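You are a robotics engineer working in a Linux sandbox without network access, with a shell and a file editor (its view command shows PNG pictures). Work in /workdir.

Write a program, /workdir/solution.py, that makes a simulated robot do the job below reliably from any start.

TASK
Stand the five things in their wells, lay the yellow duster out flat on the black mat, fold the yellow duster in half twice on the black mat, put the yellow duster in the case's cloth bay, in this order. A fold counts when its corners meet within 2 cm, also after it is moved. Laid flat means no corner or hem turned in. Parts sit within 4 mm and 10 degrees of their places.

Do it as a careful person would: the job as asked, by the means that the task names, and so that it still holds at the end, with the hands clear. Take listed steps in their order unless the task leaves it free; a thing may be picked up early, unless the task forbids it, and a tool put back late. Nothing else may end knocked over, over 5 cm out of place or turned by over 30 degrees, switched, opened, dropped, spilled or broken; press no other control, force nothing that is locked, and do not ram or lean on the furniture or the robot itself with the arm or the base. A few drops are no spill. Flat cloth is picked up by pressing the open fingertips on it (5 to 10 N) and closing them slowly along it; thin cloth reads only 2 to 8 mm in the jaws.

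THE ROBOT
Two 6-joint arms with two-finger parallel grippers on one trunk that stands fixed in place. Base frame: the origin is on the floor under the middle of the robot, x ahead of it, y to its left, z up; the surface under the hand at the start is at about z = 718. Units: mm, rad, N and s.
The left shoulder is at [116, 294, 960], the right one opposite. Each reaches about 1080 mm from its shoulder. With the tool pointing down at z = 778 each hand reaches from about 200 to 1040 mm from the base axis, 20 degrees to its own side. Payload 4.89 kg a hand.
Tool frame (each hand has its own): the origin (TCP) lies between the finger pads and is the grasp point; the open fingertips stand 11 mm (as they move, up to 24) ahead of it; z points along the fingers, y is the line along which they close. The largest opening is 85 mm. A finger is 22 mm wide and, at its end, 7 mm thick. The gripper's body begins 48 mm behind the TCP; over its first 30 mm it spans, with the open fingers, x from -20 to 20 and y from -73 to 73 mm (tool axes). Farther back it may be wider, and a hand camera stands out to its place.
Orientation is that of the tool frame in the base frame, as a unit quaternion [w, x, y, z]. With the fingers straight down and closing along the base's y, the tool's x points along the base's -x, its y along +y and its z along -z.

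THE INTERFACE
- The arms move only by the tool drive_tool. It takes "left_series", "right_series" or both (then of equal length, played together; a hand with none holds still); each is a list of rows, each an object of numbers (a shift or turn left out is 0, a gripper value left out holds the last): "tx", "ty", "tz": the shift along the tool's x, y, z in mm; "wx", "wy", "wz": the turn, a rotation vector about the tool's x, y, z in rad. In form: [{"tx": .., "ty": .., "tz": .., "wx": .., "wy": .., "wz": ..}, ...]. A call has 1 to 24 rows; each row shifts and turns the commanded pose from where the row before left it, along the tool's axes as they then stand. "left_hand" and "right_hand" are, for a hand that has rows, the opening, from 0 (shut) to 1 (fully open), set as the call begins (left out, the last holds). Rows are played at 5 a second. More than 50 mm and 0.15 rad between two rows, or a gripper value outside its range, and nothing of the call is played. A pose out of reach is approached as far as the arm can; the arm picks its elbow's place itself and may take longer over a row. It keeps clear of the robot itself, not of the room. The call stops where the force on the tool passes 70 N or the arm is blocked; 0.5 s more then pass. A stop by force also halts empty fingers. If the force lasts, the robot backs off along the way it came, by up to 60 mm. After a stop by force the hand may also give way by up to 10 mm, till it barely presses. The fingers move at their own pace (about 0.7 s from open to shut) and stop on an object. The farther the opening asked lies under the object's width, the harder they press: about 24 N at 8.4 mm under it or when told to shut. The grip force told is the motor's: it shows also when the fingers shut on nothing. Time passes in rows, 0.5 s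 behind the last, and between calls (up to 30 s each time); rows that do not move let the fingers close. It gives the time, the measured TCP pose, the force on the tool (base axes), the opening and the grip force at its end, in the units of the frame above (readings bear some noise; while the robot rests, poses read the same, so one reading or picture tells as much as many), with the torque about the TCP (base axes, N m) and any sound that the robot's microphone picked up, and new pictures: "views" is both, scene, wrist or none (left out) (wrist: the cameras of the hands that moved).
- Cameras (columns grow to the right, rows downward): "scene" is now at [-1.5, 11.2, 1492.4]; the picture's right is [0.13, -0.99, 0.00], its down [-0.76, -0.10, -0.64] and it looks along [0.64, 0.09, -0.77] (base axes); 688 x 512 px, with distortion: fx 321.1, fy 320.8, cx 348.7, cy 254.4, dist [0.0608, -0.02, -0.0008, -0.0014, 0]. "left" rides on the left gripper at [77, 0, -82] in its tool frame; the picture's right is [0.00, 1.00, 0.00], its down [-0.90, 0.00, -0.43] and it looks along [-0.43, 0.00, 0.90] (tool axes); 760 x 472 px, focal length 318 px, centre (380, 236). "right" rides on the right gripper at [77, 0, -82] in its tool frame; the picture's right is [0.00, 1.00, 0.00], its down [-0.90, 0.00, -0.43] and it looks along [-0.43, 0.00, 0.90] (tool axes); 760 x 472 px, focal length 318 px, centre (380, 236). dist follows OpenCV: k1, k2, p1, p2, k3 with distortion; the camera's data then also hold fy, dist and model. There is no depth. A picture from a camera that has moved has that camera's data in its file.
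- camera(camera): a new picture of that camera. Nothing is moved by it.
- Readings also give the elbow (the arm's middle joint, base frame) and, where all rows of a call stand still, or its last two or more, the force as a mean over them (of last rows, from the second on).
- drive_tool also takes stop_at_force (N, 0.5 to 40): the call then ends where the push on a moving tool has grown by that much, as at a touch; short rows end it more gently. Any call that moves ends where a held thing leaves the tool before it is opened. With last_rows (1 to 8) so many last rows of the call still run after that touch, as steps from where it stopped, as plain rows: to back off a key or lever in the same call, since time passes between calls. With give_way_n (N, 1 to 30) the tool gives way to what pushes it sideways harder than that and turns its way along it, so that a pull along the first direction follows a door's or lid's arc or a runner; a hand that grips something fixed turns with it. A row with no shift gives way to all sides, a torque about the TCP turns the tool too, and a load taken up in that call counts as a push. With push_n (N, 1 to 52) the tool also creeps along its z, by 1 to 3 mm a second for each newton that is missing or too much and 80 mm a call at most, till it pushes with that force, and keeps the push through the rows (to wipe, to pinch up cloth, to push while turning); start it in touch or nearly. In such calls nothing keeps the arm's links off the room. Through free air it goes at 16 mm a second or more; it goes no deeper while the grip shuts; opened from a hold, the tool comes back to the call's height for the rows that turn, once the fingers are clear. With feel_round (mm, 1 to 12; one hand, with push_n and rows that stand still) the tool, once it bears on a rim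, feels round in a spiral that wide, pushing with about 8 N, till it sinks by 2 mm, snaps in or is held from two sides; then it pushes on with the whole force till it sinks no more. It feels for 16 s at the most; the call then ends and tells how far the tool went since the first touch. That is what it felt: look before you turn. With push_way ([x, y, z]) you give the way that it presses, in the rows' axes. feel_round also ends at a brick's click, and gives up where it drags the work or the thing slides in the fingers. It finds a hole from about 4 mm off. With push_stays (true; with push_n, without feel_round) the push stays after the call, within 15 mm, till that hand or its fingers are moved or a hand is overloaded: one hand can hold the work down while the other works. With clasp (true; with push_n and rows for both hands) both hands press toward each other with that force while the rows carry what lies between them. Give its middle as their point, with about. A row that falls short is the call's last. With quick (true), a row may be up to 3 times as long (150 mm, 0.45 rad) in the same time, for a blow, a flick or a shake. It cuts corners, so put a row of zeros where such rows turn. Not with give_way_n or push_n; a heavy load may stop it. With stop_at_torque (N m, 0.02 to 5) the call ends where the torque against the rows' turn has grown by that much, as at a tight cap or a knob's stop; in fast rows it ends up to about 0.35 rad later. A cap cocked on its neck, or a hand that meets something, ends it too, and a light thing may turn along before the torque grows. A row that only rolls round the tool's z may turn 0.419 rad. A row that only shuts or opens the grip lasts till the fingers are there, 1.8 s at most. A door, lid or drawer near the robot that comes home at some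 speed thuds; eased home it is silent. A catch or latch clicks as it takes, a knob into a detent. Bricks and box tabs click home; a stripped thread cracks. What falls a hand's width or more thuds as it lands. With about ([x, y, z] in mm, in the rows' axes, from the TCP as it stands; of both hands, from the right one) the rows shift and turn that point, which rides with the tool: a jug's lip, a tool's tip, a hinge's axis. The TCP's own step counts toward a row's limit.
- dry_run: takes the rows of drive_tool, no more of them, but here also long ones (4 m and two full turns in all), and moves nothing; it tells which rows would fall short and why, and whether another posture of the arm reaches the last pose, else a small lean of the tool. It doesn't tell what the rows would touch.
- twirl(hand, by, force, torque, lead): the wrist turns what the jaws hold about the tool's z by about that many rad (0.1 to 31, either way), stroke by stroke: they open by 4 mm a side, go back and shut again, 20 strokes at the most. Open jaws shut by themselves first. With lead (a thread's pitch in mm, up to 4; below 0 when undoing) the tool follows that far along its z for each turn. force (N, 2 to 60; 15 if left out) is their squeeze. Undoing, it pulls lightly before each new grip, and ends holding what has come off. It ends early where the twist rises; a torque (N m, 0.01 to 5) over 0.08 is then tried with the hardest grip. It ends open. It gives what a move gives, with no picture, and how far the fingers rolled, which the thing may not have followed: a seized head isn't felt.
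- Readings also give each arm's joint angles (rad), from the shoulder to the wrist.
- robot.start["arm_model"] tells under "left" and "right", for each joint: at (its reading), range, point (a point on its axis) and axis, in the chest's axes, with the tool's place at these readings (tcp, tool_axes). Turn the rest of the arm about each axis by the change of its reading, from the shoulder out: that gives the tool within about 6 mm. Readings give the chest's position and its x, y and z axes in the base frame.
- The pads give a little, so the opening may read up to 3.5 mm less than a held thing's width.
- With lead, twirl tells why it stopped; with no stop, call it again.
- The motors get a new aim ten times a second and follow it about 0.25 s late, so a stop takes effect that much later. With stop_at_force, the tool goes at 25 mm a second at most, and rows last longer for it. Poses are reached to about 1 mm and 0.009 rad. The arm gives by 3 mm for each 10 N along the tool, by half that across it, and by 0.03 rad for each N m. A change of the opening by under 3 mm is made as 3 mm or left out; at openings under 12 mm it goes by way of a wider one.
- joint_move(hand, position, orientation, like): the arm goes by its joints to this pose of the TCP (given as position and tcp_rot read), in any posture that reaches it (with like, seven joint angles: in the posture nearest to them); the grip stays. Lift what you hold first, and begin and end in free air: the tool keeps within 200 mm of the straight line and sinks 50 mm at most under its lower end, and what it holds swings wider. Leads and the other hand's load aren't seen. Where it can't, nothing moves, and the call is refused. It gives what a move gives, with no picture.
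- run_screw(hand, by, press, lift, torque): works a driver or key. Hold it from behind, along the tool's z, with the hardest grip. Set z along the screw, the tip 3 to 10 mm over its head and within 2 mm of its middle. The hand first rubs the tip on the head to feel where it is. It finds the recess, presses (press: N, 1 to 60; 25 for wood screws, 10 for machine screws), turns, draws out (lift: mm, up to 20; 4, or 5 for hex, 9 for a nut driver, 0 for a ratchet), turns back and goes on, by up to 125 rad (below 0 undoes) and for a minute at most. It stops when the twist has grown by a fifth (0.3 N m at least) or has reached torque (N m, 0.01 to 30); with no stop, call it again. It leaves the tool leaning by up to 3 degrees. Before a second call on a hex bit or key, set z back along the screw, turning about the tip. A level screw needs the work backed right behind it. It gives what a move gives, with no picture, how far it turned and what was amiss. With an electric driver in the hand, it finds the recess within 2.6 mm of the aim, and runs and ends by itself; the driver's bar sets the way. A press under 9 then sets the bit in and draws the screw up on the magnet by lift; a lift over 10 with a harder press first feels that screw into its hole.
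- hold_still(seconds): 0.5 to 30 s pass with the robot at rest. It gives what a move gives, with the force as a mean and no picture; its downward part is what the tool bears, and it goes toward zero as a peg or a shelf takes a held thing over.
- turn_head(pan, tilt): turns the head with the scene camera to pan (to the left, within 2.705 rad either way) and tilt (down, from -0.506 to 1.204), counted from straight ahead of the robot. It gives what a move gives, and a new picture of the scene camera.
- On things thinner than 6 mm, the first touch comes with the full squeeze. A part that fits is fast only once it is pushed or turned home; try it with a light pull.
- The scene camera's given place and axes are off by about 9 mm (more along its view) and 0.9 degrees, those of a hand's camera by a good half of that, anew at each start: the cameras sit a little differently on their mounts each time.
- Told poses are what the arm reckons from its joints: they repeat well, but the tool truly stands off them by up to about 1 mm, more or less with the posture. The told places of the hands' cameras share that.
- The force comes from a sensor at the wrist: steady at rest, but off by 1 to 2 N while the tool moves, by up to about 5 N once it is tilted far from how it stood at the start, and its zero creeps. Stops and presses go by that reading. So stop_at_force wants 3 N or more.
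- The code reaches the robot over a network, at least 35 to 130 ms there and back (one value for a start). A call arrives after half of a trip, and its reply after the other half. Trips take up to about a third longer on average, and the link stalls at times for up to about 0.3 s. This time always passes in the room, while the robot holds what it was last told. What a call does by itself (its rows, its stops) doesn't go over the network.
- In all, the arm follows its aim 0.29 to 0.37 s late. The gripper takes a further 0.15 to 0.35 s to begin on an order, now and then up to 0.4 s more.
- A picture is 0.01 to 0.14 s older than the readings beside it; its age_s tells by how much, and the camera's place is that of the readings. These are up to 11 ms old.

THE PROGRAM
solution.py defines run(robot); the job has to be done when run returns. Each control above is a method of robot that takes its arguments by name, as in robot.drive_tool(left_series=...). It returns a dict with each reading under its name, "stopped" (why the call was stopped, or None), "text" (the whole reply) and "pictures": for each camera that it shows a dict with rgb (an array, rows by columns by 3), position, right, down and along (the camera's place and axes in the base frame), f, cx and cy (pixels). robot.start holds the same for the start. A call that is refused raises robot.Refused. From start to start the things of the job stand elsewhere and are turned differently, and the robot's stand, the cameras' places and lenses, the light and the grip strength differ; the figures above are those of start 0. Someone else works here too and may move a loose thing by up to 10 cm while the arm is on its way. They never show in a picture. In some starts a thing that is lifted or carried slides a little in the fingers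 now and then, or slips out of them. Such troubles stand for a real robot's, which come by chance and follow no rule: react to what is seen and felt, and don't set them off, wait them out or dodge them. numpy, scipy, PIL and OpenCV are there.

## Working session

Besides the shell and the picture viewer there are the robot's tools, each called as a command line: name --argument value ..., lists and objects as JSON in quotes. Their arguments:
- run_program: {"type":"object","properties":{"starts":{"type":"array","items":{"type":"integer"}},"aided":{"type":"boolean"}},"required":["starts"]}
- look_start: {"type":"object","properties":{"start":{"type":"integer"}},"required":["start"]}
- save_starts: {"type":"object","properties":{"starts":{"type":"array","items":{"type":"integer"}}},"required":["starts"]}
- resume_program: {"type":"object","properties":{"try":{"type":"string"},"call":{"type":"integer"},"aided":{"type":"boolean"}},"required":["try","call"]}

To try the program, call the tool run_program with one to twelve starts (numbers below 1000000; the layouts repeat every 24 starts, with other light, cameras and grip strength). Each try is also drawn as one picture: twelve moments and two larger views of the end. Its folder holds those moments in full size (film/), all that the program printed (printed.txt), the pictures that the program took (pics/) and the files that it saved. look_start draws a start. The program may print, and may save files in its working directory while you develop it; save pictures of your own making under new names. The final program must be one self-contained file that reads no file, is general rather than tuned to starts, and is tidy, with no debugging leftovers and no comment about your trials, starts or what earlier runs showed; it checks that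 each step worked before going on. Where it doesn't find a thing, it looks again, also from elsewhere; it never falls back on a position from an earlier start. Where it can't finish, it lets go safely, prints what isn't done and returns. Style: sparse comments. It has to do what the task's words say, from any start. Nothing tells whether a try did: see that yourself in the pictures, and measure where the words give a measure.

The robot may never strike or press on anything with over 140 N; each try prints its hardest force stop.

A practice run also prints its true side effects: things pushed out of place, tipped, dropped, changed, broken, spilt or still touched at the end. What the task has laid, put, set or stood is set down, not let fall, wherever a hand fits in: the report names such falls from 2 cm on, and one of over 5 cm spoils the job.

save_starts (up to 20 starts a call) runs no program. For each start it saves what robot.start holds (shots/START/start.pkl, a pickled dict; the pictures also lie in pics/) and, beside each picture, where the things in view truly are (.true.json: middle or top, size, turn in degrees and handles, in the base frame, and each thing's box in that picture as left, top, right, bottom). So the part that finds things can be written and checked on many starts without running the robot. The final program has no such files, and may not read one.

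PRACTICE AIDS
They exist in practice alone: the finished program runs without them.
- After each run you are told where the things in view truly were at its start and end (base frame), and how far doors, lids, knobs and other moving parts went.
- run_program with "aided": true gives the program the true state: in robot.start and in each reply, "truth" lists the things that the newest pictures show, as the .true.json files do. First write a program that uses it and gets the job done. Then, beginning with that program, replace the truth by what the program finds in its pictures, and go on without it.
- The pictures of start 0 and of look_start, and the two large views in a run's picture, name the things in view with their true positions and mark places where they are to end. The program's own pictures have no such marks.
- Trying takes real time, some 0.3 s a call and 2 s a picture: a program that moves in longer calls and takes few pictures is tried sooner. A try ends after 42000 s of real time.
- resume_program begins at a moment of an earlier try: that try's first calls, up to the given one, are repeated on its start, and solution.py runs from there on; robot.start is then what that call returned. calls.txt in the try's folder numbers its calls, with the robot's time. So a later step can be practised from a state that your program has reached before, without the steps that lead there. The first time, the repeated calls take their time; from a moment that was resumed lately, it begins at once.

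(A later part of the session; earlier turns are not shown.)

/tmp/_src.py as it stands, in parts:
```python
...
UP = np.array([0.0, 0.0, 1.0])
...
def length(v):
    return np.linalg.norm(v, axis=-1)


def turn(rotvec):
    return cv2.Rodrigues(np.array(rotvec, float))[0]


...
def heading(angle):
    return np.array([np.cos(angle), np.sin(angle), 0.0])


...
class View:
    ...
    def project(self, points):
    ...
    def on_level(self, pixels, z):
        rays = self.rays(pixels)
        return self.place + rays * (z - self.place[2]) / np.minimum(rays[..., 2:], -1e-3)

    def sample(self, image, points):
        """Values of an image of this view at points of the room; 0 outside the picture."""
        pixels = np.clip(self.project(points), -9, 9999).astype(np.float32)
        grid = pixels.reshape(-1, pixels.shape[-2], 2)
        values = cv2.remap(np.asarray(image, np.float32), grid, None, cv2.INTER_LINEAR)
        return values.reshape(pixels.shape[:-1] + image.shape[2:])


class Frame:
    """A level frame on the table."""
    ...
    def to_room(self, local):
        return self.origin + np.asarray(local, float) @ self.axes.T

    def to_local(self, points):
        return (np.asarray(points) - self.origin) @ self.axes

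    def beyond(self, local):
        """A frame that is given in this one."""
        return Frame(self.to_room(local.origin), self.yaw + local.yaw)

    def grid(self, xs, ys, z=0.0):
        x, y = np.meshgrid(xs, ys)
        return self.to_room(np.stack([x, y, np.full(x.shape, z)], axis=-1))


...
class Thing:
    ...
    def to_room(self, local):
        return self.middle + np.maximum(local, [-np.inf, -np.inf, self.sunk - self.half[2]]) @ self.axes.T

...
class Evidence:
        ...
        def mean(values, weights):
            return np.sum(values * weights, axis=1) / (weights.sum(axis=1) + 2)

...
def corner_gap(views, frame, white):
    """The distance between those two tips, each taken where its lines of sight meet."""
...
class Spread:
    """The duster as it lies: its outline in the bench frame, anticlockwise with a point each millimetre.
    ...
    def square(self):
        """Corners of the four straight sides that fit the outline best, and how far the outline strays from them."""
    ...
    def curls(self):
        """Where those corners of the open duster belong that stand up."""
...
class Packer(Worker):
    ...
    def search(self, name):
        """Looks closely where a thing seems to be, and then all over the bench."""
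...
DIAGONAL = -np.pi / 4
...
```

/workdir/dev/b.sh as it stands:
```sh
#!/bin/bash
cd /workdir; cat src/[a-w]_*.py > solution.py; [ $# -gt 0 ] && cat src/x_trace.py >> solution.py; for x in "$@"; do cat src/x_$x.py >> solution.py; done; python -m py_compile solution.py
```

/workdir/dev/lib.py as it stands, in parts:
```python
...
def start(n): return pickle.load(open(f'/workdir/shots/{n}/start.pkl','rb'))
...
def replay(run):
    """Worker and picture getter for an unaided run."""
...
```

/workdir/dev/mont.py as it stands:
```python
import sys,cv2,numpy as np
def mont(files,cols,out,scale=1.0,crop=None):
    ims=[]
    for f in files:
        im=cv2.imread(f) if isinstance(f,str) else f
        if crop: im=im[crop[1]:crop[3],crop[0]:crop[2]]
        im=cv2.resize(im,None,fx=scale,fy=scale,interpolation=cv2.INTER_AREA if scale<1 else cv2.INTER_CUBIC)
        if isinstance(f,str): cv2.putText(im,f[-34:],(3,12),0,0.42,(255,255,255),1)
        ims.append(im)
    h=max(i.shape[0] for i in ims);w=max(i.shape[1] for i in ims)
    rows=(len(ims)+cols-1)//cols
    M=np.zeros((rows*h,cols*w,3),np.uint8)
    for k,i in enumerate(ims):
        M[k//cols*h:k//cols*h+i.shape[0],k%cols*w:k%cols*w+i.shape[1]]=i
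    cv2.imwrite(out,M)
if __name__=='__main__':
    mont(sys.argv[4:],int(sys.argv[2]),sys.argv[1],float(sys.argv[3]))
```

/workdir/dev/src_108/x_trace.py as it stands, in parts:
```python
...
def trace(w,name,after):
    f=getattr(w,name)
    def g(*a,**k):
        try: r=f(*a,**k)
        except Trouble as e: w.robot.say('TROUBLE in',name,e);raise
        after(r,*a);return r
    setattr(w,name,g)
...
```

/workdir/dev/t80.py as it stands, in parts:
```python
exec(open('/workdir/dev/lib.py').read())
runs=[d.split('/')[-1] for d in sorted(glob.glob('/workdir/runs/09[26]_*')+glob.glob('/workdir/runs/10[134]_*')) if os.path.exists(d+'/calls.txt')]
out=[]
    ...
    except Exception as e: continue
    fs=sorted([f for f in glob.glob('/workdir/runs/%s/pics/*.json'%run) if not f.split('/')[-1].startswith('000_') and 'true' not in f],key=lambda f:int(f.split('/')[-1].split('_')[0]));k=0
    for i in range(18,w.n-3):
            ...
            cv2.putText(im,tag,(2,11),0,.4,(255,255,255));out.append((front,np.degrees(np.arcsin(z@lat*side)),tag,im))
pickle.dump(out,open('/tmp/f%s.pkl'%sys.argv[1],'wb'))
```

View /workdir/dev/m1.png

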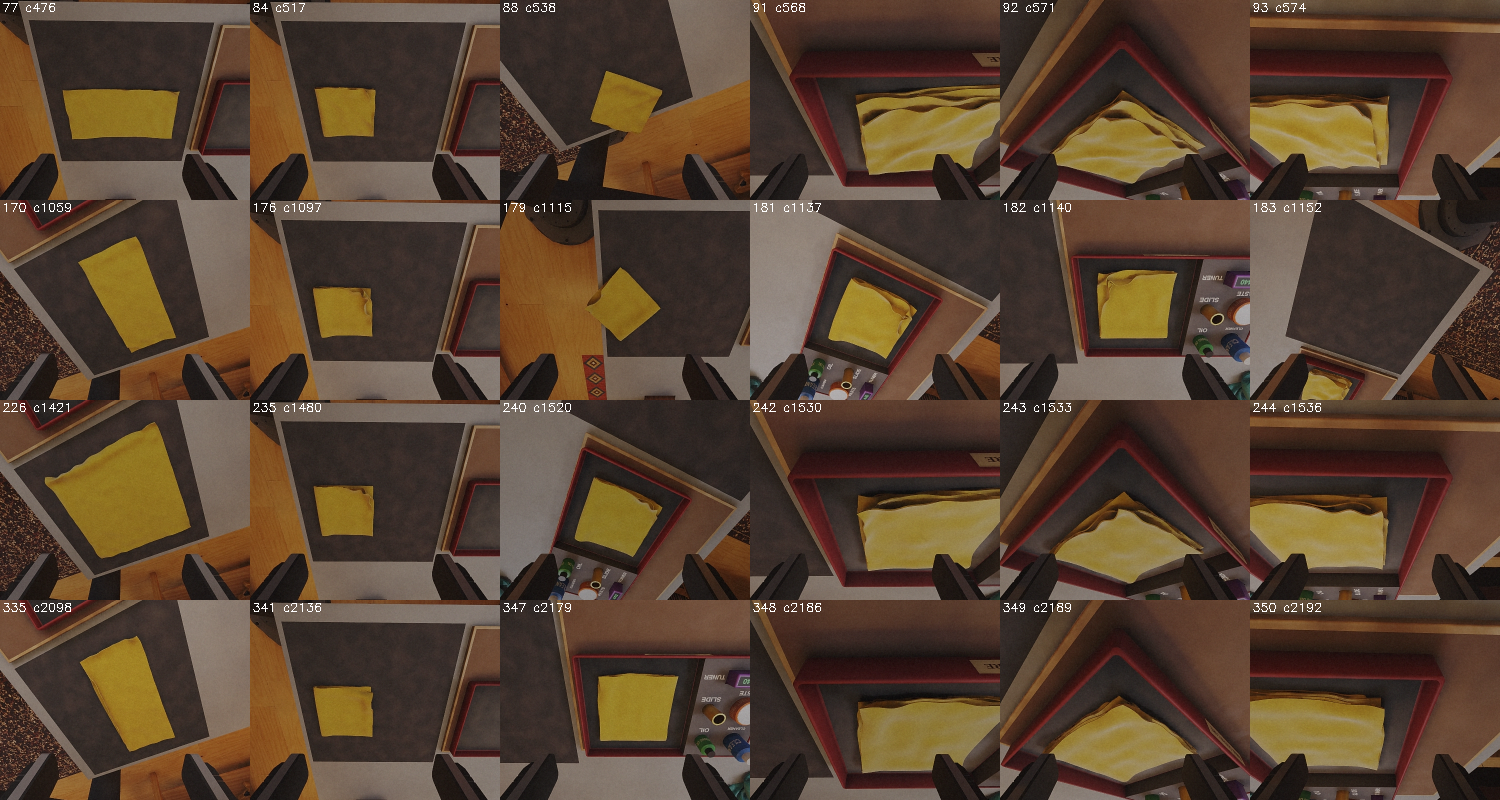

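```bash
cd /workdir && for p in '088_*' '089_*' '091_*' '086_*' '087_*'; do bash dev/ct.sh "$p" 2>/dev/null | sed -E 's/FOLD.*/FOLD/; s/ #[0-9.]+:/ /g; s/ s[0-9]+ [zM][0-9]+//g; s/_start//' | cut -c1-260; done
```

```text
0884006:  29 <1.9>N 42 <2.4,2.4>W 68 <2.4,2.4>S 97F0PAT1 98F0 <5.6,2.9>FOLD
0884009:  29 <1.7>N 31 <2.0>W 48 <2.3,2.3>S 76 <3.3,2.3>S 98F0 <2.6,2.3>FOLD
0884011:  31 <2.3>N 46 <2.3,2.3>S 98F0PAT1 99F0 <2.3,2.3>FOLD
0884012:  end t902/980
0884013:  27 <2.1>N 40 <2.8>W 39 <3.1>W 37 <2.4>W 54 <2.4,2.1>S 98FNPAT1 99FN <2.1,2.4>N 101F0 <2.4,2.4>FOLD
0884014:  29 <2.0>N 47 <2.3,2.3>W 98F0 <3.9,2.3>FOLD

0894012:  28 <2.6>N 54 <3.5,2.6>S 54 <2.6>W 55 <2.6>N 61 <2.6,2.6>S 87FN <1.9,2.6>N 99F0 <2.6,2.6>FOLD
0894015:  29 <2.4>N 42 <2.4,2.4>S 92 <2.4,2.4>S 99F0 <2.7,2.4>FOLD
0894016:  31 <2.9>N 31 <2.3>N 40 <2.3>W 48 <2.0,2.0>S 76 <2.3,2.3>S 97FNPAT1 98F0 <2.9,2.9>FOLD
0894017:  34 <2.3>N 53 <2.3,2.3>S 98F0 <2.9,2.3>FOLD
0894018:  29 <2.4>N 42 <2.8,2.4>S 42 <3.6,2.0>N 41 <2.4>W 57 <2.4,2.4>N 75 <2.4,2.4>S 98F0 <3.2,2.8>FOLD
0894019:  32 <2.2,2.2>N 59 <2.2,2.2>S 99F0 <3.3,3.0>FOLD

0914020:  31 <2.4>N 42 <2.4>W 59 <2.4,2.4>S 72 <2.4,2.4>S 99F0 <2.4,2.4>FOLD
0914021:  27 <2.0>N 43 <2.4,2.4>W 75 <2.4,2.4>S 94FNPAT1 96FN <2.4,2.4>N 99FN <2.4,2.4>W 99F0 <2.4,2.4>FOLD
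0914022:  29 <2.3>N 71 <2.3,2.3>N 98F0 <2.7,2.3>FOLD
0914023:  32 <2.1>N 43 <2.4>W 36 <2.4>N 35 <2.4>W 48 <2.4>N 39 <2.4,2.4>S 48 <2.4,2.4>N 98F0PAT1 98FN <2.4,2.4>S 98F0PAT1 99FN <2.4,2.1>N 99F0PAT1 99FN <2.1,1.8>W 99FNPAT1 99FN <2.4,2.4>N 101FNPAT2 101F0 <2.4,2.4>FOLD
0914024:  28 <2.5>N 52 <2.9,2.5>W 51 <2.5>W 53 <2.5,2.2>N 98F0 <3.2,3.2>FOLD
0914025:  30 <2.3>N 49 <2.3,2.3>S 98FN <2.3,2.1>N 100F0 <2.9,2.3>FOLD
0914026:  32 <2.4>N 45 <3.1,2.4>S 46 <2.4>W 56 <2.4,2.4>S 62 <2.4,1.6>S 100F0PAT1 100F0 <2.9,2.4>FOLD
0914027:  32 <2.4>N 48 <11.5,2.4>W 46 <2.4>W 54 <2.1,2.1>N 59 <2.8,2.4>W 57 <2.4,2.1>W 71 <2.4,2.4>N 91FN <2.4,2.4>N 100F0 <2.4,2.8>FOLD
0914028:  30 <2.2>N 54 <2.2>W 62 <1.9,3.0>S 62 <2.2,1.9>S 75 <2.2,11.1>W 91 <3.0,2.2>S 99F0 <3.0,3.0>FOLD
0914029:  30 <2.4>N 51 <4.9,2.4>S 53 <2.4,2.4>S 98F0 <2.4,2.4>FOLD
0914030:  29 <1.7>N 49 <2.5,2.5>W 99F0 <2.5,2.5>FOLD
0914031:  28 <2.3>N 45 <2.0>W 29 <2.3>N 60 <2.3>W 52 <2.0,2.9>S 51 <2.3,2.0>S 50 <2.3,2.3>N 90 <2.9,2.3>S 99F0 <2.3,2.3>FOLD

0864000:  28 <2.6>N 52 <2.6,2.6>W 99F0 <4.5,2.6>FOLD
0864001:  31 <2.3>N 47 <3.9,2.3>S 47 <2.3>W 54 <2.3,1.6>S 95FN <2.1,2.3>N 100F0PAT1 101F0 <2.3,2.3>FOLD
0864002:  31 <2.3>N 44 <1.7,2.3>S 99F0 <2.9,2.3>FOLD
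0864003:  32 <2.6>N 51 <3.5,2.6>W 51 <2.6>W 62 {177 STOP row 1 (right hand): the force on the tool passed its limit  [0.6,} <2.6,2.6>W 61 <2.6>N 59 <2.6,2.6>N 88FN <2.6,2.6>W 101F0PAT3 102F0 <2.9,2.9>FOLD
0864004:  31 <2.4>N 45 <2.4>W 50 <2.4>W 28 <2.4>W 55 <2.4>N 44 <2.4>W 50 <2.4>N 51 <2.4>W 53 <2.4>N 51 <2.4>N 50 <2.4>W 53 <2.4>N 51 <2.4>N 34 <8.0>W 34 <2.0>N 40 <2.8>W 39 <2.4>W 43 <2.0>N 35 <2.4>W 39 <2.4>W 57 <2.4>N 52 <2.4>W 58 <2.4>N 60 <2.4>W end t1595/
0864005:  31 <2.3>N 39 <0.0,0.0>S 39 <2.3>N 35 <2.3,2.3>S 97FNPAT1 98F0 <2.8,2.3>FOLD

0874006:  29 <1.9>N 51 <2.4,2.4>S 90 <2.4,2.4>N 100F0 <2.4,2.9>FOLD
0874007:  28 <2.0>N 53 {155 STOP row 3 (left hand): the held thing left the tool; the comman [0.5,} <2.3>W 38 <2.6,2.3>S 98F0 <2.3,2.3>FOLD
0874008:  31 <2.4>N 53 <2.4,2.4>S 98F0 <2.7,2.4>FOLD
0874009:  29 <1.3>N 44 <2.3,2.3>W 88 <2.3,2.3>S 96FN <2.3,2.3>N 100F0 <2.3,2.6>FOLD
0874010:  31 <2.4>N 52 <2.4,2.4>S 99F0 <2.4,2.9>FOLD
0874011:  31 <2.7>N 32 <2.7>N 34 <2.3>N 56 <4.2,2.3>S 56 <2.3,2.3>S 69 <2.3,2.3>S 98F0 <2.3,2.3>FOLD
```

```bash
cd /workdir && sed -n '129,150p' runs/108_start5041/calls.txt | tr '\n' ';'; cat > src/x_s.py <<'E'
def run(robot):
    print({k:v for k,v in robot.start.items() if 'width' in k or 'grip' in k})
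E
dev/b.sh s
```

```text
129 299.9 s camera;130 304.6 s drive_tool;131 305.5 s drive_tool;132 305.5 s camera;133 309.7 s drive_tool;134 310.6 s drive_tool;135 310.6 s camera;136 316.1 s drive_tool;137 317.0 s drive_tool;138 319.2 s drive_tool;139 320.4 s drive_tool;140 322.9 s drive_tool;141 326.2 s drive_tool;142 327.5 s drive_tool;143 328.3 s drive_tool;144 332.2 s drive_tool;145 333.0 s drive_tool;146 333.1 s camera;147 337.8 s drive_tool;148 338.6 s drive_tool;149 338.7 s camera;150 342.8 s drive_tool;
```

resume_program --try "108_start5041" --call 140

```text
start 5041: the program ran to its end; ended at 323 s after 0 calls; force stops 0; side effects: care duster is still touched; picture: runs/111_start5041/film.png
truly, at the start (base frame, mm): brass slide middle [921.0, 581.0, 746.0], turned 139.0 degrees; fret paste tin middle [671.0, 387.0, 743.0], turned -62.0 degrees; pocket tuner middle [992.0, 571.0, 751.0], turned -122.0 degrees; gloss cleaner bottle middle [768.0, 341.0, 770.0], turned -168.0 degrees; string oil bottle middle [937.0, 476.0, 762.0], turned 126.0 degrees; yellow duster middle [596.0, 69.0, 733.0], its own corners [[538.0, 1.0, 717.0], [576.0, 108.0, 718.0], [702.0, 145.0, 717.0], [600.0, -1.0, 717.0]], 30% lying open; black mat top [602.0, 47.0, 716.0], turned 39.0 degrees; case's cloth bay top [907.0, 249.0, 733.0], turned -141.0 degrees; coiled lead middle [841.0, -261.0, 1276.0], turned -141.0 degrees; coiled lead middle [833.0, -395.0, 1126.0], turned -51.0 degrees
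truly, at the end (base frame, mm): brass slide middle [1013.0, 349.0, 770.0], turned 160.0 degrees; fret paste tin middle [1067.0, 393.0, 760.0], turned -163.0 degrees; pocket tuner middle [1002.0, 425.0, 763.0], turned -142.0 degrees; gloss cleaner bottle middle [1117.0, 334.0, 782.0], turned 34.0 degrees; string oil bottle middle [1062.0, 291.0, 774.0], turned 155.0 degrees; yellow duster middle [635.0, -1.0, 728.0], its own corners [[573.0, 8.0, 760.0], [546.0, 5.0, 717.0], [602.0, 130.0, 717.0], [652.0, -76.0, 717.0]], 29% lying open; black mat top [602.0, 47.0, 716.0], turned 39.0 degrees; case's cloth bay top [907.0, 249.0, 733.0], turned -141.0 degrees; coiled lead middle [833.0, -395.0, 1126.0], turned -51.0 degrees
truly, parts that move: cassette winder crank turns from 0 (shut) to 360 (open) degrees: -0 at the start, -0 to -0 on the way, -0 at the end
{'left_width': 2.9, 'left_grip_force': 24.0, 'right_width': 50.4, 'right_grip_force': 0.0}
```

```bash
cd /workdir && sed -n '152,180p;421,432p' runs/108_start5041/calls.txt | tr '\n' ';' | sed 's/drive_tool/d/g'
```

```text
152 343.7 s camera;153 349.9 s d;154 353.3 s d;155 354.2 s d;156 356.4 s d;157 357.7 s d;158 360.3 s d;159 363.2 s d;160 364.5 s d;161 365.3 s d;162 367.6 s d;163 368.4 s d;164 368.5 s camera;165 373.2 s d;166 374.0 s d;167 374.1 s camera;168 378.2 s d;169 379.0 s d;170 379.1 s camera;171 385.3 s d;172 389.3 s d;173 390.2 s d;174 392.4 s d;175 393.7 s d;176 396.1 s d;177 401.6 s d;178 407.1 s d;179 409.1 s d;180 410.4 s d;421 949.7 s camera;422 953.0 s d;423 957.0 s d;424 959.3 s d;425 960.5 s d;426 962.8 s d;427 968.4 s d;428 973.0 s d;429 975.1 s d;430 976.3 s d;431 980.0 s d;432 985.5 s d;
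```

resume_program --try "108_start5041" --call 157

```text
start 5041: the program ran to its end; ended at 358 s after 0 calls; force stops 0; side effects: care duster is still touched; picture: runs/112_start5041/film.png
truly, at the start (base frame, mm): brass slide middle [921.0, 581.0, 746.0], turned 139.0 degrees; fret paste tin middle [671.0, 387.0, 743.0], turned -62.0 degrees; pocket tuner middle [992.0, 571.0, 751.0], turned -122.0 degrees; gloss cleaner bottle middle [768.0, 341.0, 770.0], turned -168.0 degrees; string oil bottle middle [937.0, 476.0, 762.0], turned 126.0 degrees; yellow duster middle [596.0, 69.0, 733.0], its own corners [[538.0, 1.0, 717.0], [576.0, 108.0, 718.0], [702.0, 145.0, 717.0], [600.0, -1.0, 717.0]], 30% lying open; black mat top [602.0, 47.0, 716.0], turned 39.0 degrees; case's cloth bay top [907.0, 249.0, 733.0], turned -141.0 degrees; coiled lead middle [841.0, -261.0, 1276.0], turned -141.0 degrees; coiled lead middle [833.0, -395.0, 1126.0], turned -51.0 degrees
truly, at the end (base frame, mm): brass slide middle [1013.0, 349.0, 770.0], turned 160.0 degrees; fret paste tin middle [1067.0, 393.0, 760.0], turned -163.0 degrees; gloss cleaner bottle middle [1117.0, 334.0, 782.0], turned 34.0 degrees; string oil bottle middle [1062.0, 291.0, 774.0], turned 155.0 degrees; yellow duster middle [635.0, -1.0, 728.0], its own corners [[591.0, 27.0, 730.0], [547.0, 8.0, 717.0], [602.0, 130.0, 717.0], [652.0, -76.0, 717.0]], 30% lying open; black mat top [602.0, 47.0, 716.0], turned 39.0 degrees; case's cloth bay top [907.0, 249.0, 733.0], turned -141.0 degrees; coiled lead middle [833.0, -395.0, 1126.0], turned -51.0 degrees
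{'left_width': 50.9, 'left_grip_force': 0.2, 'right_width': 50.4, 'right_grip_force': 0.0}
```

resume_program --try "108_start5041" --call 176

```text
start 5041: the program ran to its end; ended at 396 s after 0 calls; force stops 0; side effects: care duster is still touched; picture: runs/113_start5041/film.png
truly, at the start (base frame, mm): brass slide middle [921.0, 581.0, 746.0], turned 139.0 degrees; fret paste tin middle [671.0, 387.0, 743.0], turned -62.0 degrees; pocket tuner middle [992.0, 571.0, 751.0], turned -122.0 degrees; gloss cleaner bottle middle [768.0, 341.0, 770.0], turned -168.0 degrees; string oil bottle middle [937.0, 476.0, 762.0], turned 126.0 degrees; yellow duster middle [596.0, 69.0, 733.0], its own corners [[538.0, 1.0, 717.0], [576.0, 108.0, 718.0], [702.0, 145.0, 717.0], [600.0, -1.0, 717.0]], 30% lying open; black mat top [602.0, 47.0, 716.0], turned 39.0 degrees; case's cloth bay top [907.0, 249.0, 733.0], turned -141.0 degrees; coiled lead middle [841.0, -261.0, 1276.0], turned -141.0 degrees; coiled lead middle [833.0, -395.0, 1126.0], turned -51.0 degrees
truly, at the end (base frame, mm): brass slide middle [1013.0, 349.0, 770.0], turned 160.0 degrees; fret paste tin middle [1067.0, 393.0, 760.0], turned -163.0 degrees; gloss cleaner bottle middle [1117.0, 334.0, 782.0], turned 34.0 degrees; string oil bottle middle [1062.0, 291.0, 774.0], turned 155.0 degrees; yellow duster middle [634.0, -4.0, 727.0], its own corners [[598.0, 12.0, 733.0], [543.0, 11.0, 717.0], [603.0, 128.0, 717.0], [667.0, -82.0, 717.0]], 32% lying open; black mat top [602.0, 47.0, 716.0], turned 39.0 degrees; coiled lead middle [833.0, -395.0, 1126.0], turned -51.0 degrees
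{'left_width': 3.2, 'left_grip_force': 24.0, 'right_width': 50.4, 'right_grip_force': 0.0}
```

resume_program --try "108_start5041" --call 426

```text
start 5041: the program ran to its end; ended at 963 s after 0 calls; force stops 0; side effects: care duster is still touched; picture: runs/114_start5041/film.png
truly, at the start (base frame, mm): brass slide middle [921.0, 581.0, 746.0], turned 139.0 degrees; fret paste tin middle [671.0, 387.0, 743.0], turned -62.0 degrees; pocket tuner middle [992.0, 571.0, 751.0], turned -122.0 degrees; gloss cleaner bottle middle [768.0, 341.0, 770.0], turned -168.0 degrees; string oil bottle middle [937.0, 476.0, 762.0], turned 126.0 degrees; yellow duster middle [596.0, 69.0, 733.0], its own corners [[538.0, 1.0, 717.0], [576.0, 108.0, 718.0], [702.0, 145.0, 717.0], [600.0, -1.0, 717.0]], 30% lying open; black mat top [602.0, 47.0, 716.0], turned 39.0 degrees; case's cloth bay top [907.0, 249.0, 733.0], turned -141.0 degrees; coiled lead middle [841.0, -261.0, 1276.0], turned -141.0 degrees; coiled lead middle [833.0, -395.0, 1126.0], turned -51.0 degrees
truly, at the end (base frame, mm): gloss cleaner bottle middle [1117.0, 334.0, 782.0], turned 34.0 degrees; yellow duster middle [619.0, 68.0, 720.0], its own corners [[409.0, 81.0, 717.0], [674.0, 199.0, 717.0], [808.0, 40.0, 739.0], [595.0, -125.0, 729.0]], 79% lying open; black mat top [602.0, 47.0, 716.0], turned 39.0 degrees; care case job board middle [926.0, 338.0, 722.0], turned -141.0 degrees; care case middle [961.0, 293.0, 744.0], turned -141.0 degrees
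{'left_width': 2.9, 'left_grip_force': 24.0, 'right_width': 2.4, 'right_grip_force': 25.1}
```

```bash
cd /workdir; dev/b.sh; cat > dev/t81.py <<'E'
exec(open('/workdir/dev/lib.py').read())
w,pic=replay('108_start5041');ims=[]
for i in range(267,334,3):
    V=[pic(k) for k in (i,i+1,i+2)];s=Spread(V,w.bench,w.white);c,st=s.square()
    im=V[1].sample(V[1].rgb,Frame(w.bench.to_room(s.middle),w.bench.yaw).grid(np.arange(-185,185,1.5),np.arange(185,-185,-1.5),4))[...,::-1];im=(im*1.4).clip(0,255).astype(np.uint8).copy()
    cv2.putText(im,'%d s%.0f a%.3f c%d'%(i,st,s.share,len(s.curls())),(2,11),0,.4,(255,255,255));ims.append(im)
ims+=[ims[0]*0]*(-len(ims)%6);cv2.imwrite('dev/m1.png',np.vstack([np.hstack(ims[i:i+6]) for i in range(0,len(ims),6)]))
E
python dev/t81.py
```

```text
(no output)
```

View /workdir/dev/m1.png

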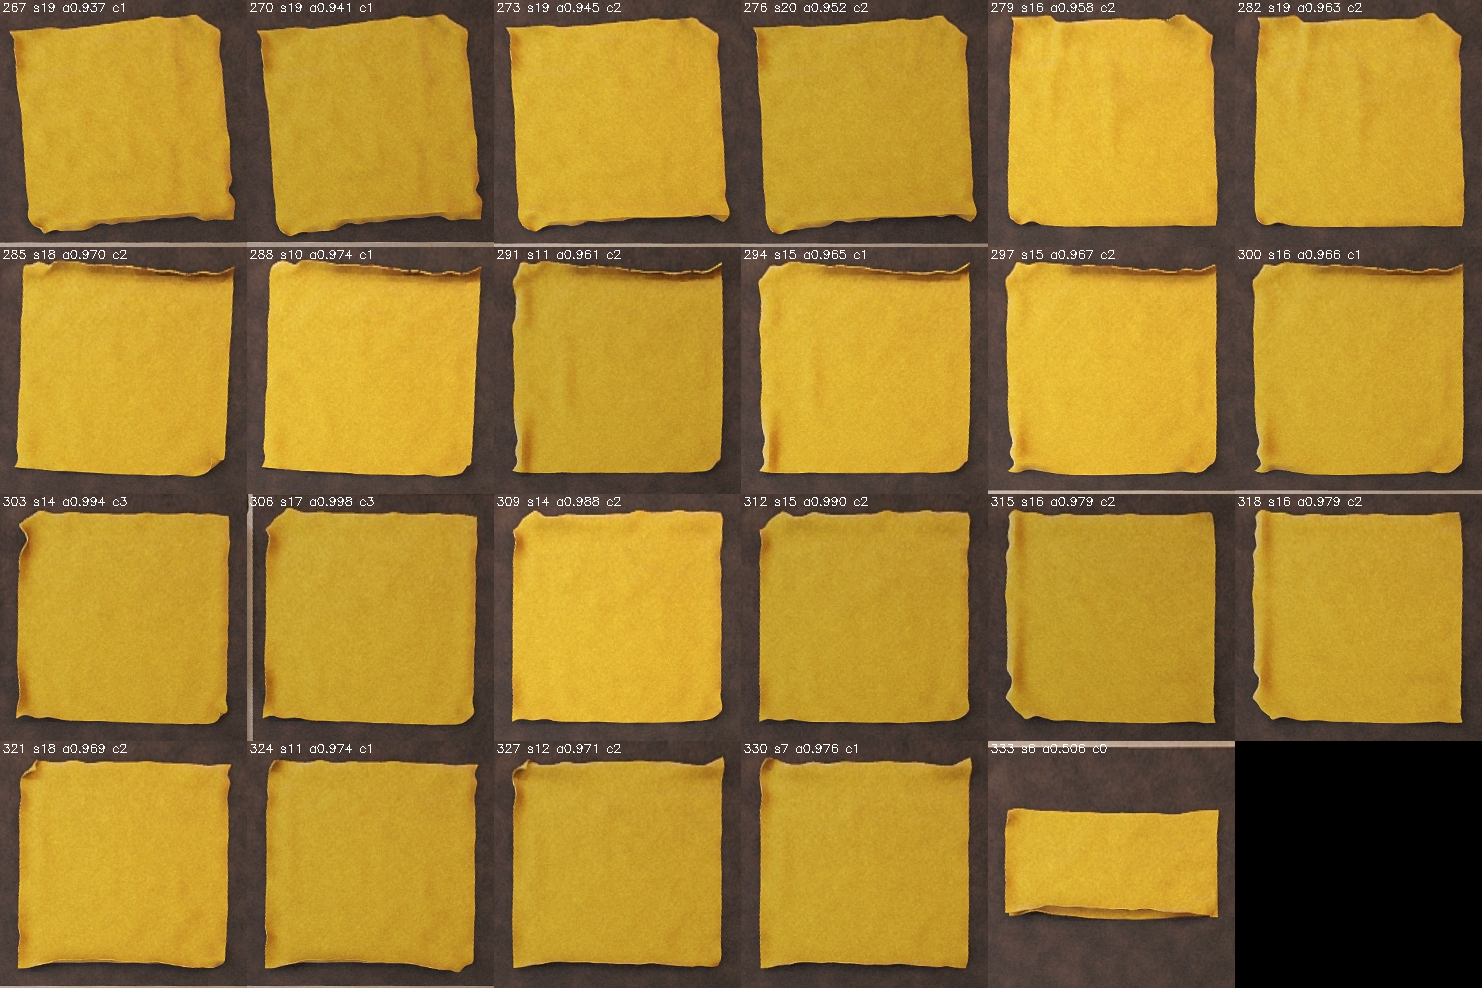

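```bash
cd /workdir; for d in runs/108_*; do echo $d $(stat -c %w $d | cut -c12-19) $(ls -l --time-style=+%H:%M $d/pics | awk '{print $6}' | sort | sed -n '2p;$p') $(tail -1 $d/calls.txt); done; cat > dev/t82.py <<'E'
exec(open('/workdir/dev/lib.py').read())
rows=[]
for run in sys.argv[1:]:
    w,pic=replay(run);i=12;ims=[]
    def aim(v): return w.bench.to_local(v.on_level(v.centre,w.bench.origin[2]))
    while i<w.n-2 and len(ims)<34:
        V=[pic(k) for k in (i,i+1,i+2)];A=np.array([aim(v) for v in V]);H=[w.bench.to_local(v.place)[2] for v in V]
        if length(A-A.mean(0)).max()<75 and (ims or A[:,0].min()>250) and min(H)>290:
            im=V[1].sample(V[1].smooth,Frame(w.bench.to_room(A.mean(0)),w.bench.yaw).grid(*[np.linspace(-1,1,88)*s*(230 if A[0,0]>200 else 140) for s in (1,-1)],4))[...,::-1].astype(np.uint8).copy()
            cv2.putText(im,str(i) if ims else run[-4:],(2,11),0,.4,(255,255,255));ims.append(im);i+=3
        else: i+=1
    ims+=[ims[0]*0]*(-len(ims)%17);rows+=[np.hstack(ims[k:k+17]) for k in range(0,len(ims),17)]
cv2.imwrite('dev/m1.png',np.vstack(rows))
E
python dev/t82.py 108_start5036 108_start5039 108_start5046 092_start5003 092_start5009 092_start5007 096_start5020
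```

```text
runs/108_start5036 13:52:11 00:00 00:00 472 1149.0 s drive_tool
runs/108_start5037 13:52:10 00:00 00:00 383 870.7 s drive_tool
runs/108_start5038 13:52:37 00:00 00:00 1186 2730.0 s drive_tool
runs/108_start5039 13:52:35 00:00 00:00 504 1185.5 s drive_tool
runs/108_start5040 13:52:37 00:00 00:00 377 861.1 s drive_tool
runs/108_start5041 13:52:12 00:00 00:00 2197 5130.2 s drive_tool
runs/108_start5042 13:52:10 00:00 00:00 278 659.0 s drive_tool
runs/108_start5043 13:52:12 00:00 00:00 383 823.0 s drive_tool
runs/108_start5044 13:52:32 00:00 00:00 309 767.1 s drive_tool
runs/108_start5045 13:52:13 00:00 00:00 342 782.1 s drive_tool
runs/108_start5046 13:52:28 00:00 00:00 621 1443.0 s drive_tool
runs/108_start5047 13:52:37 00:00 00:00 362 823.2 s drive_tool
```

View /workdir/dev/m1.png

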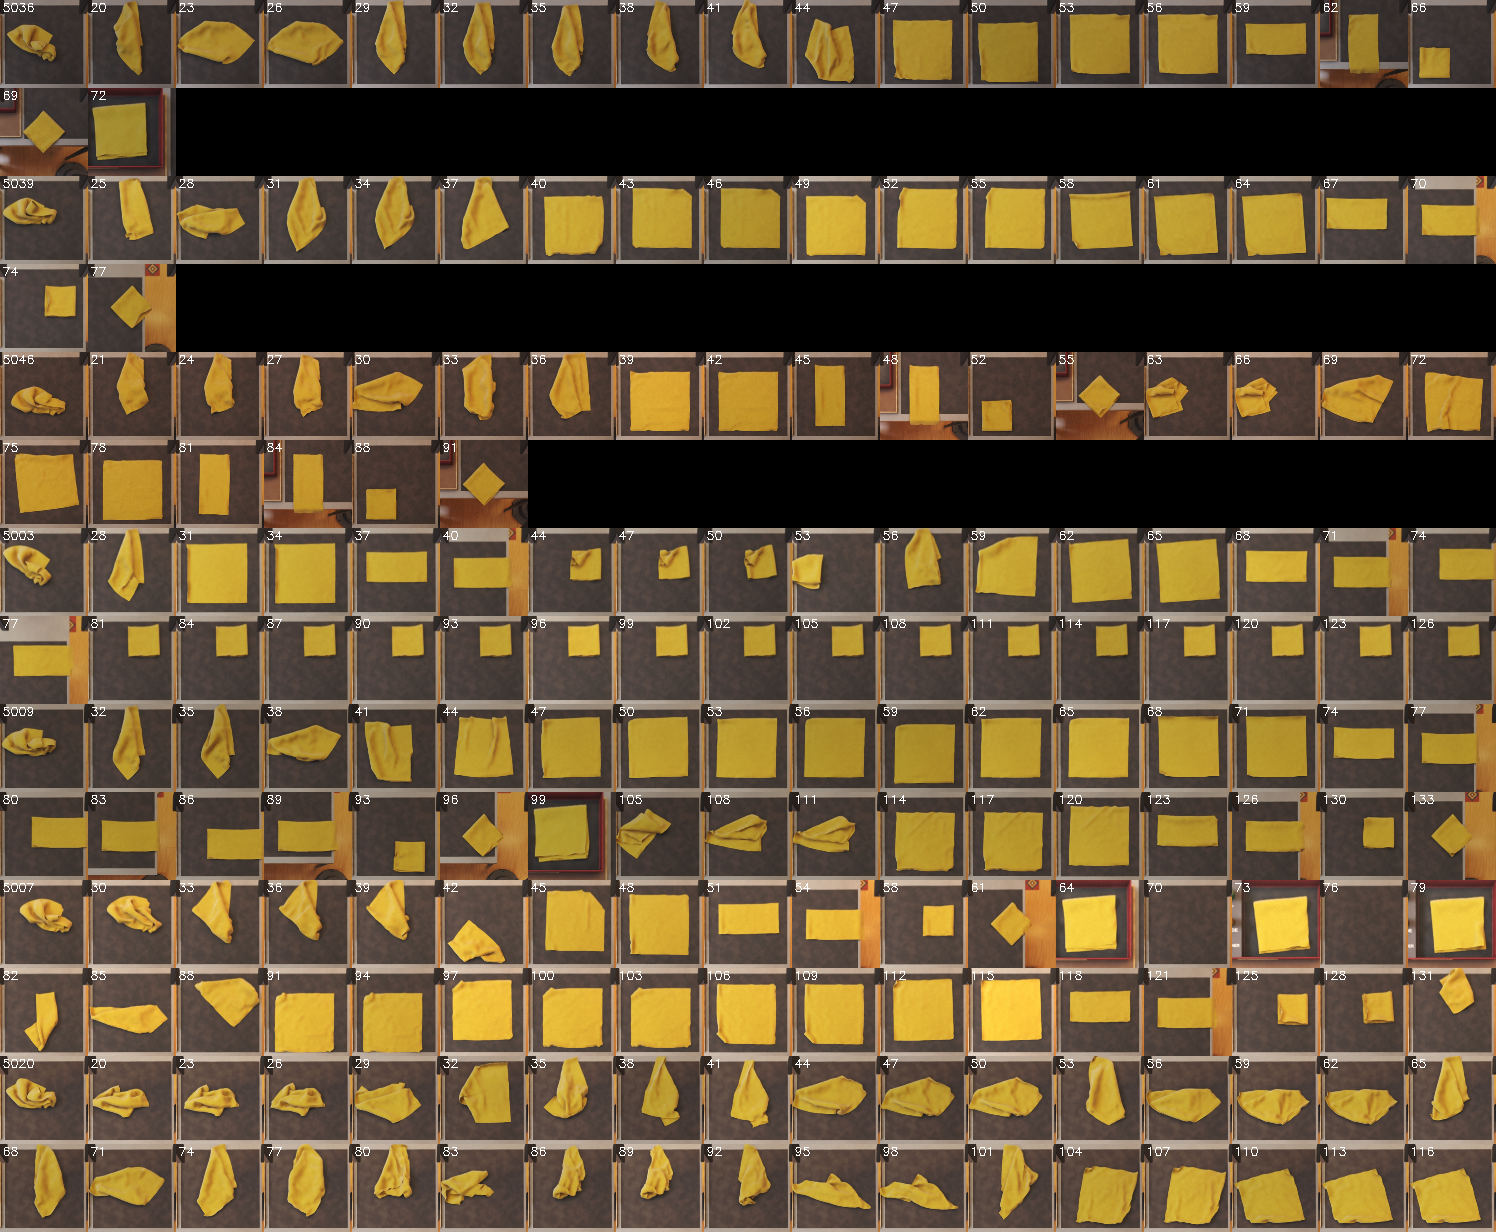

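```bash
cd /workdir; cat > dev/t83.py <<'E'
exec(open('/workdir/dev/lib.py').read())
runs=[d.split('/')[-1] for d in sorted(glob.glob('/workdir/runs/09[26]_*')+glob.glob('/workdir/runs/10[1348]_*')) if os.path.exists(d+'/calls.txt')]
out=[]
for run in runs[int(sys.argv[1])::2]:
    try: w,pic=replay(run)
    except Exception as e: continue
    fs=sorted([f for f in glob.glob('/workdir/runs/%s/pics/*.json'%run) if not f.split('/')[-1].startswith('000_') and 'true' not in f],key=lambda f:int(f.split('/')[-1].split('_')[0]));k=0
    J=[json.load(open(f)) for f in fs];L=np.array([w.bench.to_local(j['position']) for j in J]);D=np.array([j['along']@w.bench.axes for j in J]);A=L-D*(L[:,2:]-20)/D[:,2:]
    first=next((i for i in range(8,w.n) if A[i,0]>250 and L[i,2]>380),None)
    if first is None: continue
    close=[i for i in range(first,w.n) if L[i,2]<260 and length(A[i,:2]-[65,-65])<60]
    for g in np.split(close,np.flatnonzero(np.diff(close)>1)+1) if close else ():
        k+=1;V=[pic(i) for i in g];c=np.mean([w.bench.to_local(v.on_level(v.project(v.place+v.tool[1]@[-36,0,93]),w.bench.origin[2]+20)) for v in V],0)+heading(DIAGONAL)*20
        gap=corner_gap(V,w.bench.beyond(Frame(c,DIAGONAL)),w.white);im=V[len(V)//2].rgb[190:340,255:505,::-1].copy();cv2.putText(im,'%s.%d %.0f'%(run.split('start')[1],k,gap),(2,11),0,.45,(255,255,255));out.append((gap,k,im))
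pickle.dump(out,open('/tmp/f%s.pkl'%sys.argv[1],'wb'))
E
python dev/t83.py 0 & python dev/t83.py 1; wait; python - <<'E'
import pickle,numpy as np,cv2
o=sorted(pickle.load(open('/tmp/f0.pkl','rb'))+pickle.load(open('/tmp/f1.pkl','rb')),key=lambda r:-r[0]);print([round(r[0]) for r in o if r[1]==1],[round(r[0]) for r in o if r[1]>1]);ims=[r[2] for r in o][:24]
cv2.imwrite('/workdir/dev/m1.png',np.vstack([np.hstack(ims[i:i+6]) for i in range(0,len(ims),6)]))
E
```

```text
[36, 25, 24, 21, 21, 21, 21, 19, 18, 16, 16, 16, 16, 16, 15, 15, 15, 15, 14, 14, 14, 14, 14, 14, 13, 13, 13, 13, 13, 13, 13, 13, 13, 12, 12, 12, 12, 12, 10, 10, 10, 9, 9, 9, 8, 7, 7] [30, 24, 23, 20, 20, 15, 14, 14, 13]
```

View /workdir/dev/m1.png

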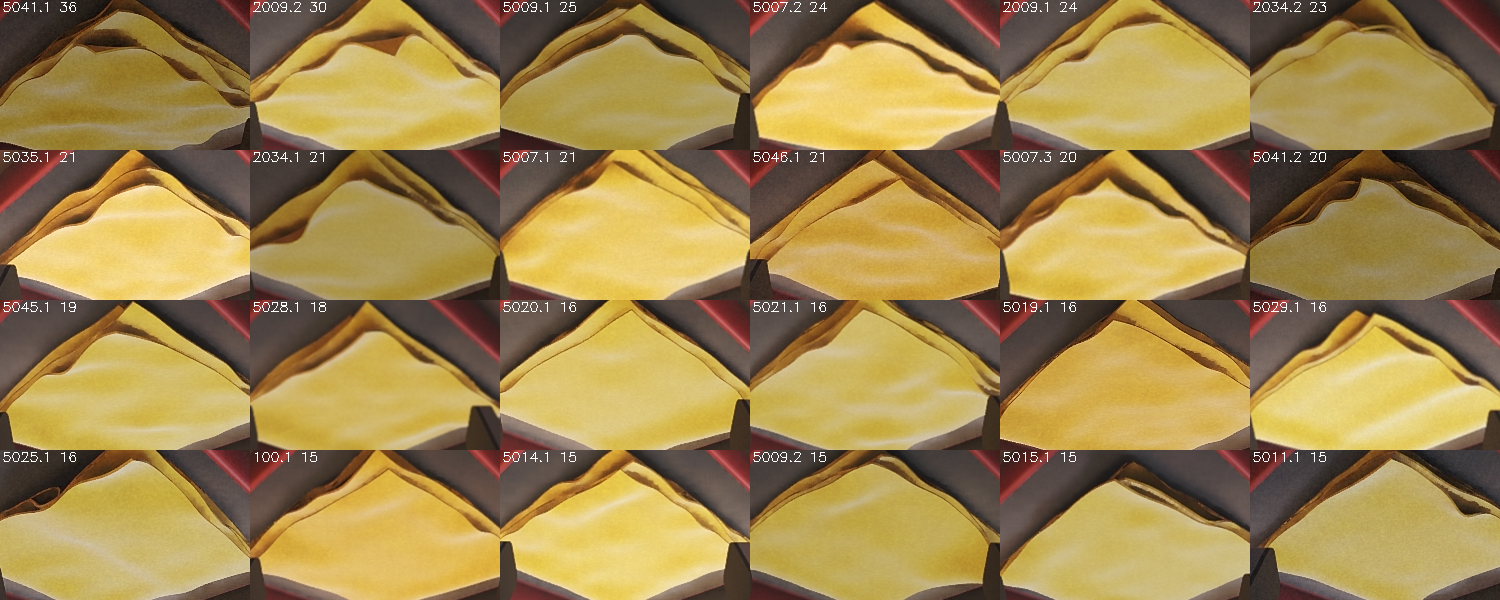

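```bash
cd /workdir; ls runs/108_start5036 | head; sed -n 1,6p dev/t50.py | cut -c1-900; cat > dev/t84.py <<'E'
exec(open('/workdir/dev/lib.py').read())
T={5036:(47,[[741,102,738],[747,93,738],[742,100,733],[749,95,741]]),5037:(50,[[756,333,742],[761,334,740],[761,334,751],[756,337,750]]),5039:(51,[[740,412,739],[747,407,742],[741,413,736],[741,412,737]]),5040:(49,[[790,256,735],[787,258,733],[790,256,732],[793,255,730]]),5041:(39,[[800,258,737],[820,254,734],[800,261,749],[801,262,747]]),5042:(42,[[786,165,732],[786,163,731],[789,164,743],[786,168,740]]),5043:(47,[[821,273,731],[822,273,729],[820,277,737],[817,280,735]]),5044:(50,[[807,244,744],[812,245,751],[804,250,748],[808,242,749]]),5045:(47,[[730,111,733],[735,108,747],[723,116,738],[730,109,734]]),5046:(44,[[696,472,757],[702,477,758],[698,469,748],[698,470,749]]),5047:(45,[[775,205,735],[776,205,733],[774,203,742],[774,204,740]])}
def show(k,C):
    C=C[np.argsort(C[:,2])];C=C-np.append(C[:,:2].mean(0),C[0,2]);print(k,' | '.join('%3.0f %3.0f %2.0f'%tuple(c) for c in C),' M%.0f'%length(C[:,None]-C).max());return C
A=[show(k,np.array(C)@turn(UP*(np.radians(y-180)+DIAGONAL))) for k,(y,C) in T.items()];print(np.median(A,0))
import re,ast
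for f in sorted(glob.glob('runs/091_*/trace.txt')+glob.glob('runs/089_*/trace.txt')):
    for l in open(f):
        m=re.search(r'cloth (\S+) ([12]) area (\S+) stray (\S+) (\[.*?\]) (.*)',l)
        if m and ast.literal_eval(m[6]):
            C=np.array(ast.literal_eval(m[6])[0],float)
            if m[2]=='1': print(f[-14:-10],'half',C.astype(int).tolist());continue
            bay=C[0,0]<-220;show(f[-14:-10]+(' bay' if bay else ' mat %4.0f %4.0f'%tuple(C[0,:2])),C@turn(UP*DIAGONAL*bay))
E
python dev/t84.py
```

```text
calls.txt
film
film.png
pics
printed.txt
solution.py
exec(open('/workdir/dev/lib.py').read())
TR={5000:[[806.0, 219.0, 747.0], [810.0, 221.0, 745.0], [811.0, 222.0, 754.0], [808.0, 223.0, 752.0]],5001:[[757.0, 307.0, 737.0], [754.0, 310.0, 733.0], [755.0, 312.0, 732.0], [757.0, 313.0, 730.0]],5002:[[783.0, 245.0, 745.0], [781.0, 240.0, 743.0], [781.0, 242.0, 741.0], [788.0, 240.0, 747.0]],5004:[[759.0, 165.0, 735.0], [760.0, 165.0, 733.0], [760.0, 163.0, 746.0], [756.0, 166.0, 743.0]],5005:[[767.0, 89.0, 729.0], [772.0, 82.0, 739.0], [764.0, 90.0, 733.0], [767.0, 83.0, 733.0]],5006:[[757.0, 299.0, 744.0], [750.0, 306.0, 737.0], [749.0, 303.0, 737.0], [751.0, 302.0, 735.0]],5007:[[809.0, 186.0, 744.0], [812.0, 184.0, 759.0], [801.0, 191.0, 749.0], [810.0, 181.0, 744.0]],5009:[[801.0, 269.0, 755.0], [799.0, 273.0, 751.0], [799.0, 266.0, 744.0], [798.0, 266.0, 742.0]],5010:[[776.0, 355.0, 742.0], [779.0, 355.0, 740.0], [776.0, 360.0, 751.0], [774.0, 362.0, 750.0]],5011:[[769.0, 12.0
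out=[]
for n,C in TR.items():
    w,pic=replay('092_start%d'%n);C=np.array(C)
    for i in {5007:[64,183],5009:[99]}.get(n,[])+[w.n-6]:
5036   3  -3  0 |   4  -5  5 |  -2   5  5 |  -4   3  8  M12
5037  -2   1  0 |   3   1  2 |   2  -3 10 |  -2   1 11  M12
5039   1  -2  0 |   1  -1  1 |   2  -1  3 |  -4   4  6  M10
5040  -3   1  0 |   0   0  2 |   3  -2  3 |   0   0  5  M7
5041 -15   3  0 |   5   1  3 |   5  -3 13 |   5  -2 15  M26
5042   1   2  0 |   1   0  1 |   1  -3  9 |  -2   1 12  M12
5043  -2   3  0 |  -1   3  2 |   3  -4  6 |  -0  -1  8  M10
5044   1   1  0 |   3  -5  4 |   0   3  5 |  -4   1  7  M10
5045  -0   0  0 |  -0   2  1 |   6  -5  5 |  -5   3 14  M17
5046   0   3  0 |   0   2  1 |   2   0  9 |  -3  -5 10  M13
5047  -1  -1  0 |  -0  -1  2 |   1   0  7 |   1   1  9  M9
[[-0.5   1.18  0.  ]
 [ 0.75  0.25  2.  ]
 [ 2.27 -1.96  6.  ]
 [-2.45  0.72  9.  ]]
4012 half [[156, -45, 10], [-155, -51, 2], [-159, -47, 1], [160, -43, 1]]
4012 mat   -5  -55  -3   2  0 |  -1  -0  0 |   2  -4  1 |   1   3 11  M12
4015 half [[-161, -43, 1], [157, -47, 1], [157, -50, 2], [-159, -47, 5]]
4015 mat   -1  -35   2   2  0 |   2  -0  3 |  -5  -2  6 |   0  -0 10  M11
4015 half [[155, -48, 1], [160, -45, 1], [-158, -45, 1], [-159, -46, 2]]
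4016 half [[163, -43, 0], [-155, -51, 0], [-151, -54, 11], [154, -44, 11]]
4016 mat    3  -60  -0   1  0 |  -0  -1  6 |   1  -1  7 |  -0   1 18  M18
4017 half [[-155, -51, 1], [-153, -48, 0], [164, -43, 1], [158, -46, 1]]
4017 mat    2  -59   3   0  0 |   1  -1  2 |  -3  -1  9 |  -0   2 10  M11
4018 half [[49, -152, 8], [49, -160, 3], [47, 156, 2], [50, 155, 4]]
4018 mat   -6   -9  -1  -5  0 |   3  -6  2 |  -3   7  4 |   1   3 11  M14
4019 half [[47, -160, 3], [47, -157, 1], [48, 161, 1], [50, 154, 3]]
4019 mat   -5  -24   0   6  0 |   2   0  1 |   0   4  4 |  -2 -10  9  M19
4019 bay   3  -8  0 |   5   9  0 |  -0   1 10 |  -9  -2 11  M21
4020 half [[-160, -43, 2], [158, -45, 1], [155, -49, 1], [-159, -48, 2]]
4020 mat    0  -57   4   4  0 |  -6  -2  2 |   2  -2  2 |  -0   0  8  M11
4020 bay  -3   1  0 |   1   2  2 |   3  -4  5 |  -2   2  9  M9
4021 half [[48, 158, 12], [45, -149, 1], [43, -161, 0], [41, 151, 9]]
4022 half [[156, -48, 0], [157, -49, 2], [-160, -51, 2], [-160, -47, 0]]
4022 mat   -1  -57   0   1  0 |   0  -3  2 |  -4   1  4 |   3   2  6  M7
4022 bay  -1   0  0 |   2   1  2 |   2  -4  5 |  -3   3  9  M10
4023 half [[-158, -45, 2], [-152, -42, 18], [162, -44, 9], [158, -39, 1]]
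4023 mat  -10  -35  -9 -12  0 |  -5 -14  5 | -17 -14  8 |  32  42  9  M74
4024 half [[160, -50, 12], [-155, -52, 6], [-158, -49, 2], [156, -46, 8]]
4024 mat   -8  -62  -0   1  0 |  -8  -1  1 |   2  -2  1 |   6   2  5  M15
4024 bay   3  -1  0 |   1   1  2 |   4  -4  3 |  -7   4  7  M15
4025 half [[-161, -45, 3], [-159, -41, 2], [159, -44, 1], [154, -49, 2]]
4025 mat    2  -40   1  -1  0 |  -0  -4  2 |  -1   0  9 |   1   4 12  M13
4025 bay   0   0  0 |   3   2  2 |   1  -2 11 |  -4   0 12  M13
4026 half [[-157, -46, 1], [160, -42, 1], [159, -47, 7], [-157, -48, 2]]
4026 mat   -2  -56  -1   1  0 |   1  -2  1 |  -3  -2  2 |   3   2 13  M14
4026 bay   1  -4  0 |   2  -1  1 |   3  -0  5 |  -5   5 15  M18
4027 half [[156, -45, 2], [152, -47, 4], [-163, -46, 5], [-160, -40, 4]]
4027 mat  -80  -16   0  -6  0 |  -4  -4  1 |   2   6 12 |   2   4 14  M17
4027 bay  -1   3  0 |   1   4  2 |   2  -5 11 |  -2  -3 13  M14
4028 half [[-160, -47, 8], [-157, -48, 6], [159, -47, 1], [155, -49, 3]]
4028 mat -188  -25  -1  -3  0 |  -2  -0  1 |   0   5  9 |   2  -1 10  M12
4028 bay   1   3  0 |   2   2  2 |   2  -4  9 |  -5  -1 11  M13
4029 half [[-157, -48, 12], [-159, -49, 2], [160, -46, 2], [154, -49, 3]]
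4029 mat    1  -59   0  -2  0 |   2  -2 10 |  -2   0 11 |  -2   3 12  M13
4029 bay   1   1  0 |   2  -3  8 |   1   1  9 |  -3   1 10  M11
4030 half [[164, -43, 2], [-148, -48, 1], [-157, -44, 0], [162, -41, 0]]
4030 mat    8  -40  -3   3  0 |   1  -0  2 |  -2  -4  4 |   3   2  7  M9
4030 bay   2  -4  0 |   0   0  2 |   2   1  4 |  -5   3  8  M13
4031 half [[-154, -48, 11], [-148, -43, 9], [164, -39, 1], [158, -45, 3]]
4031 mat    1  -38   4   3  0 |   0  -0  1 |  -2  -4  3 |  -2   2  4  M10
4031 bay  -3   0  0 |   1  -2  1 |   4   1  3 |  -1   0  5  M7
```

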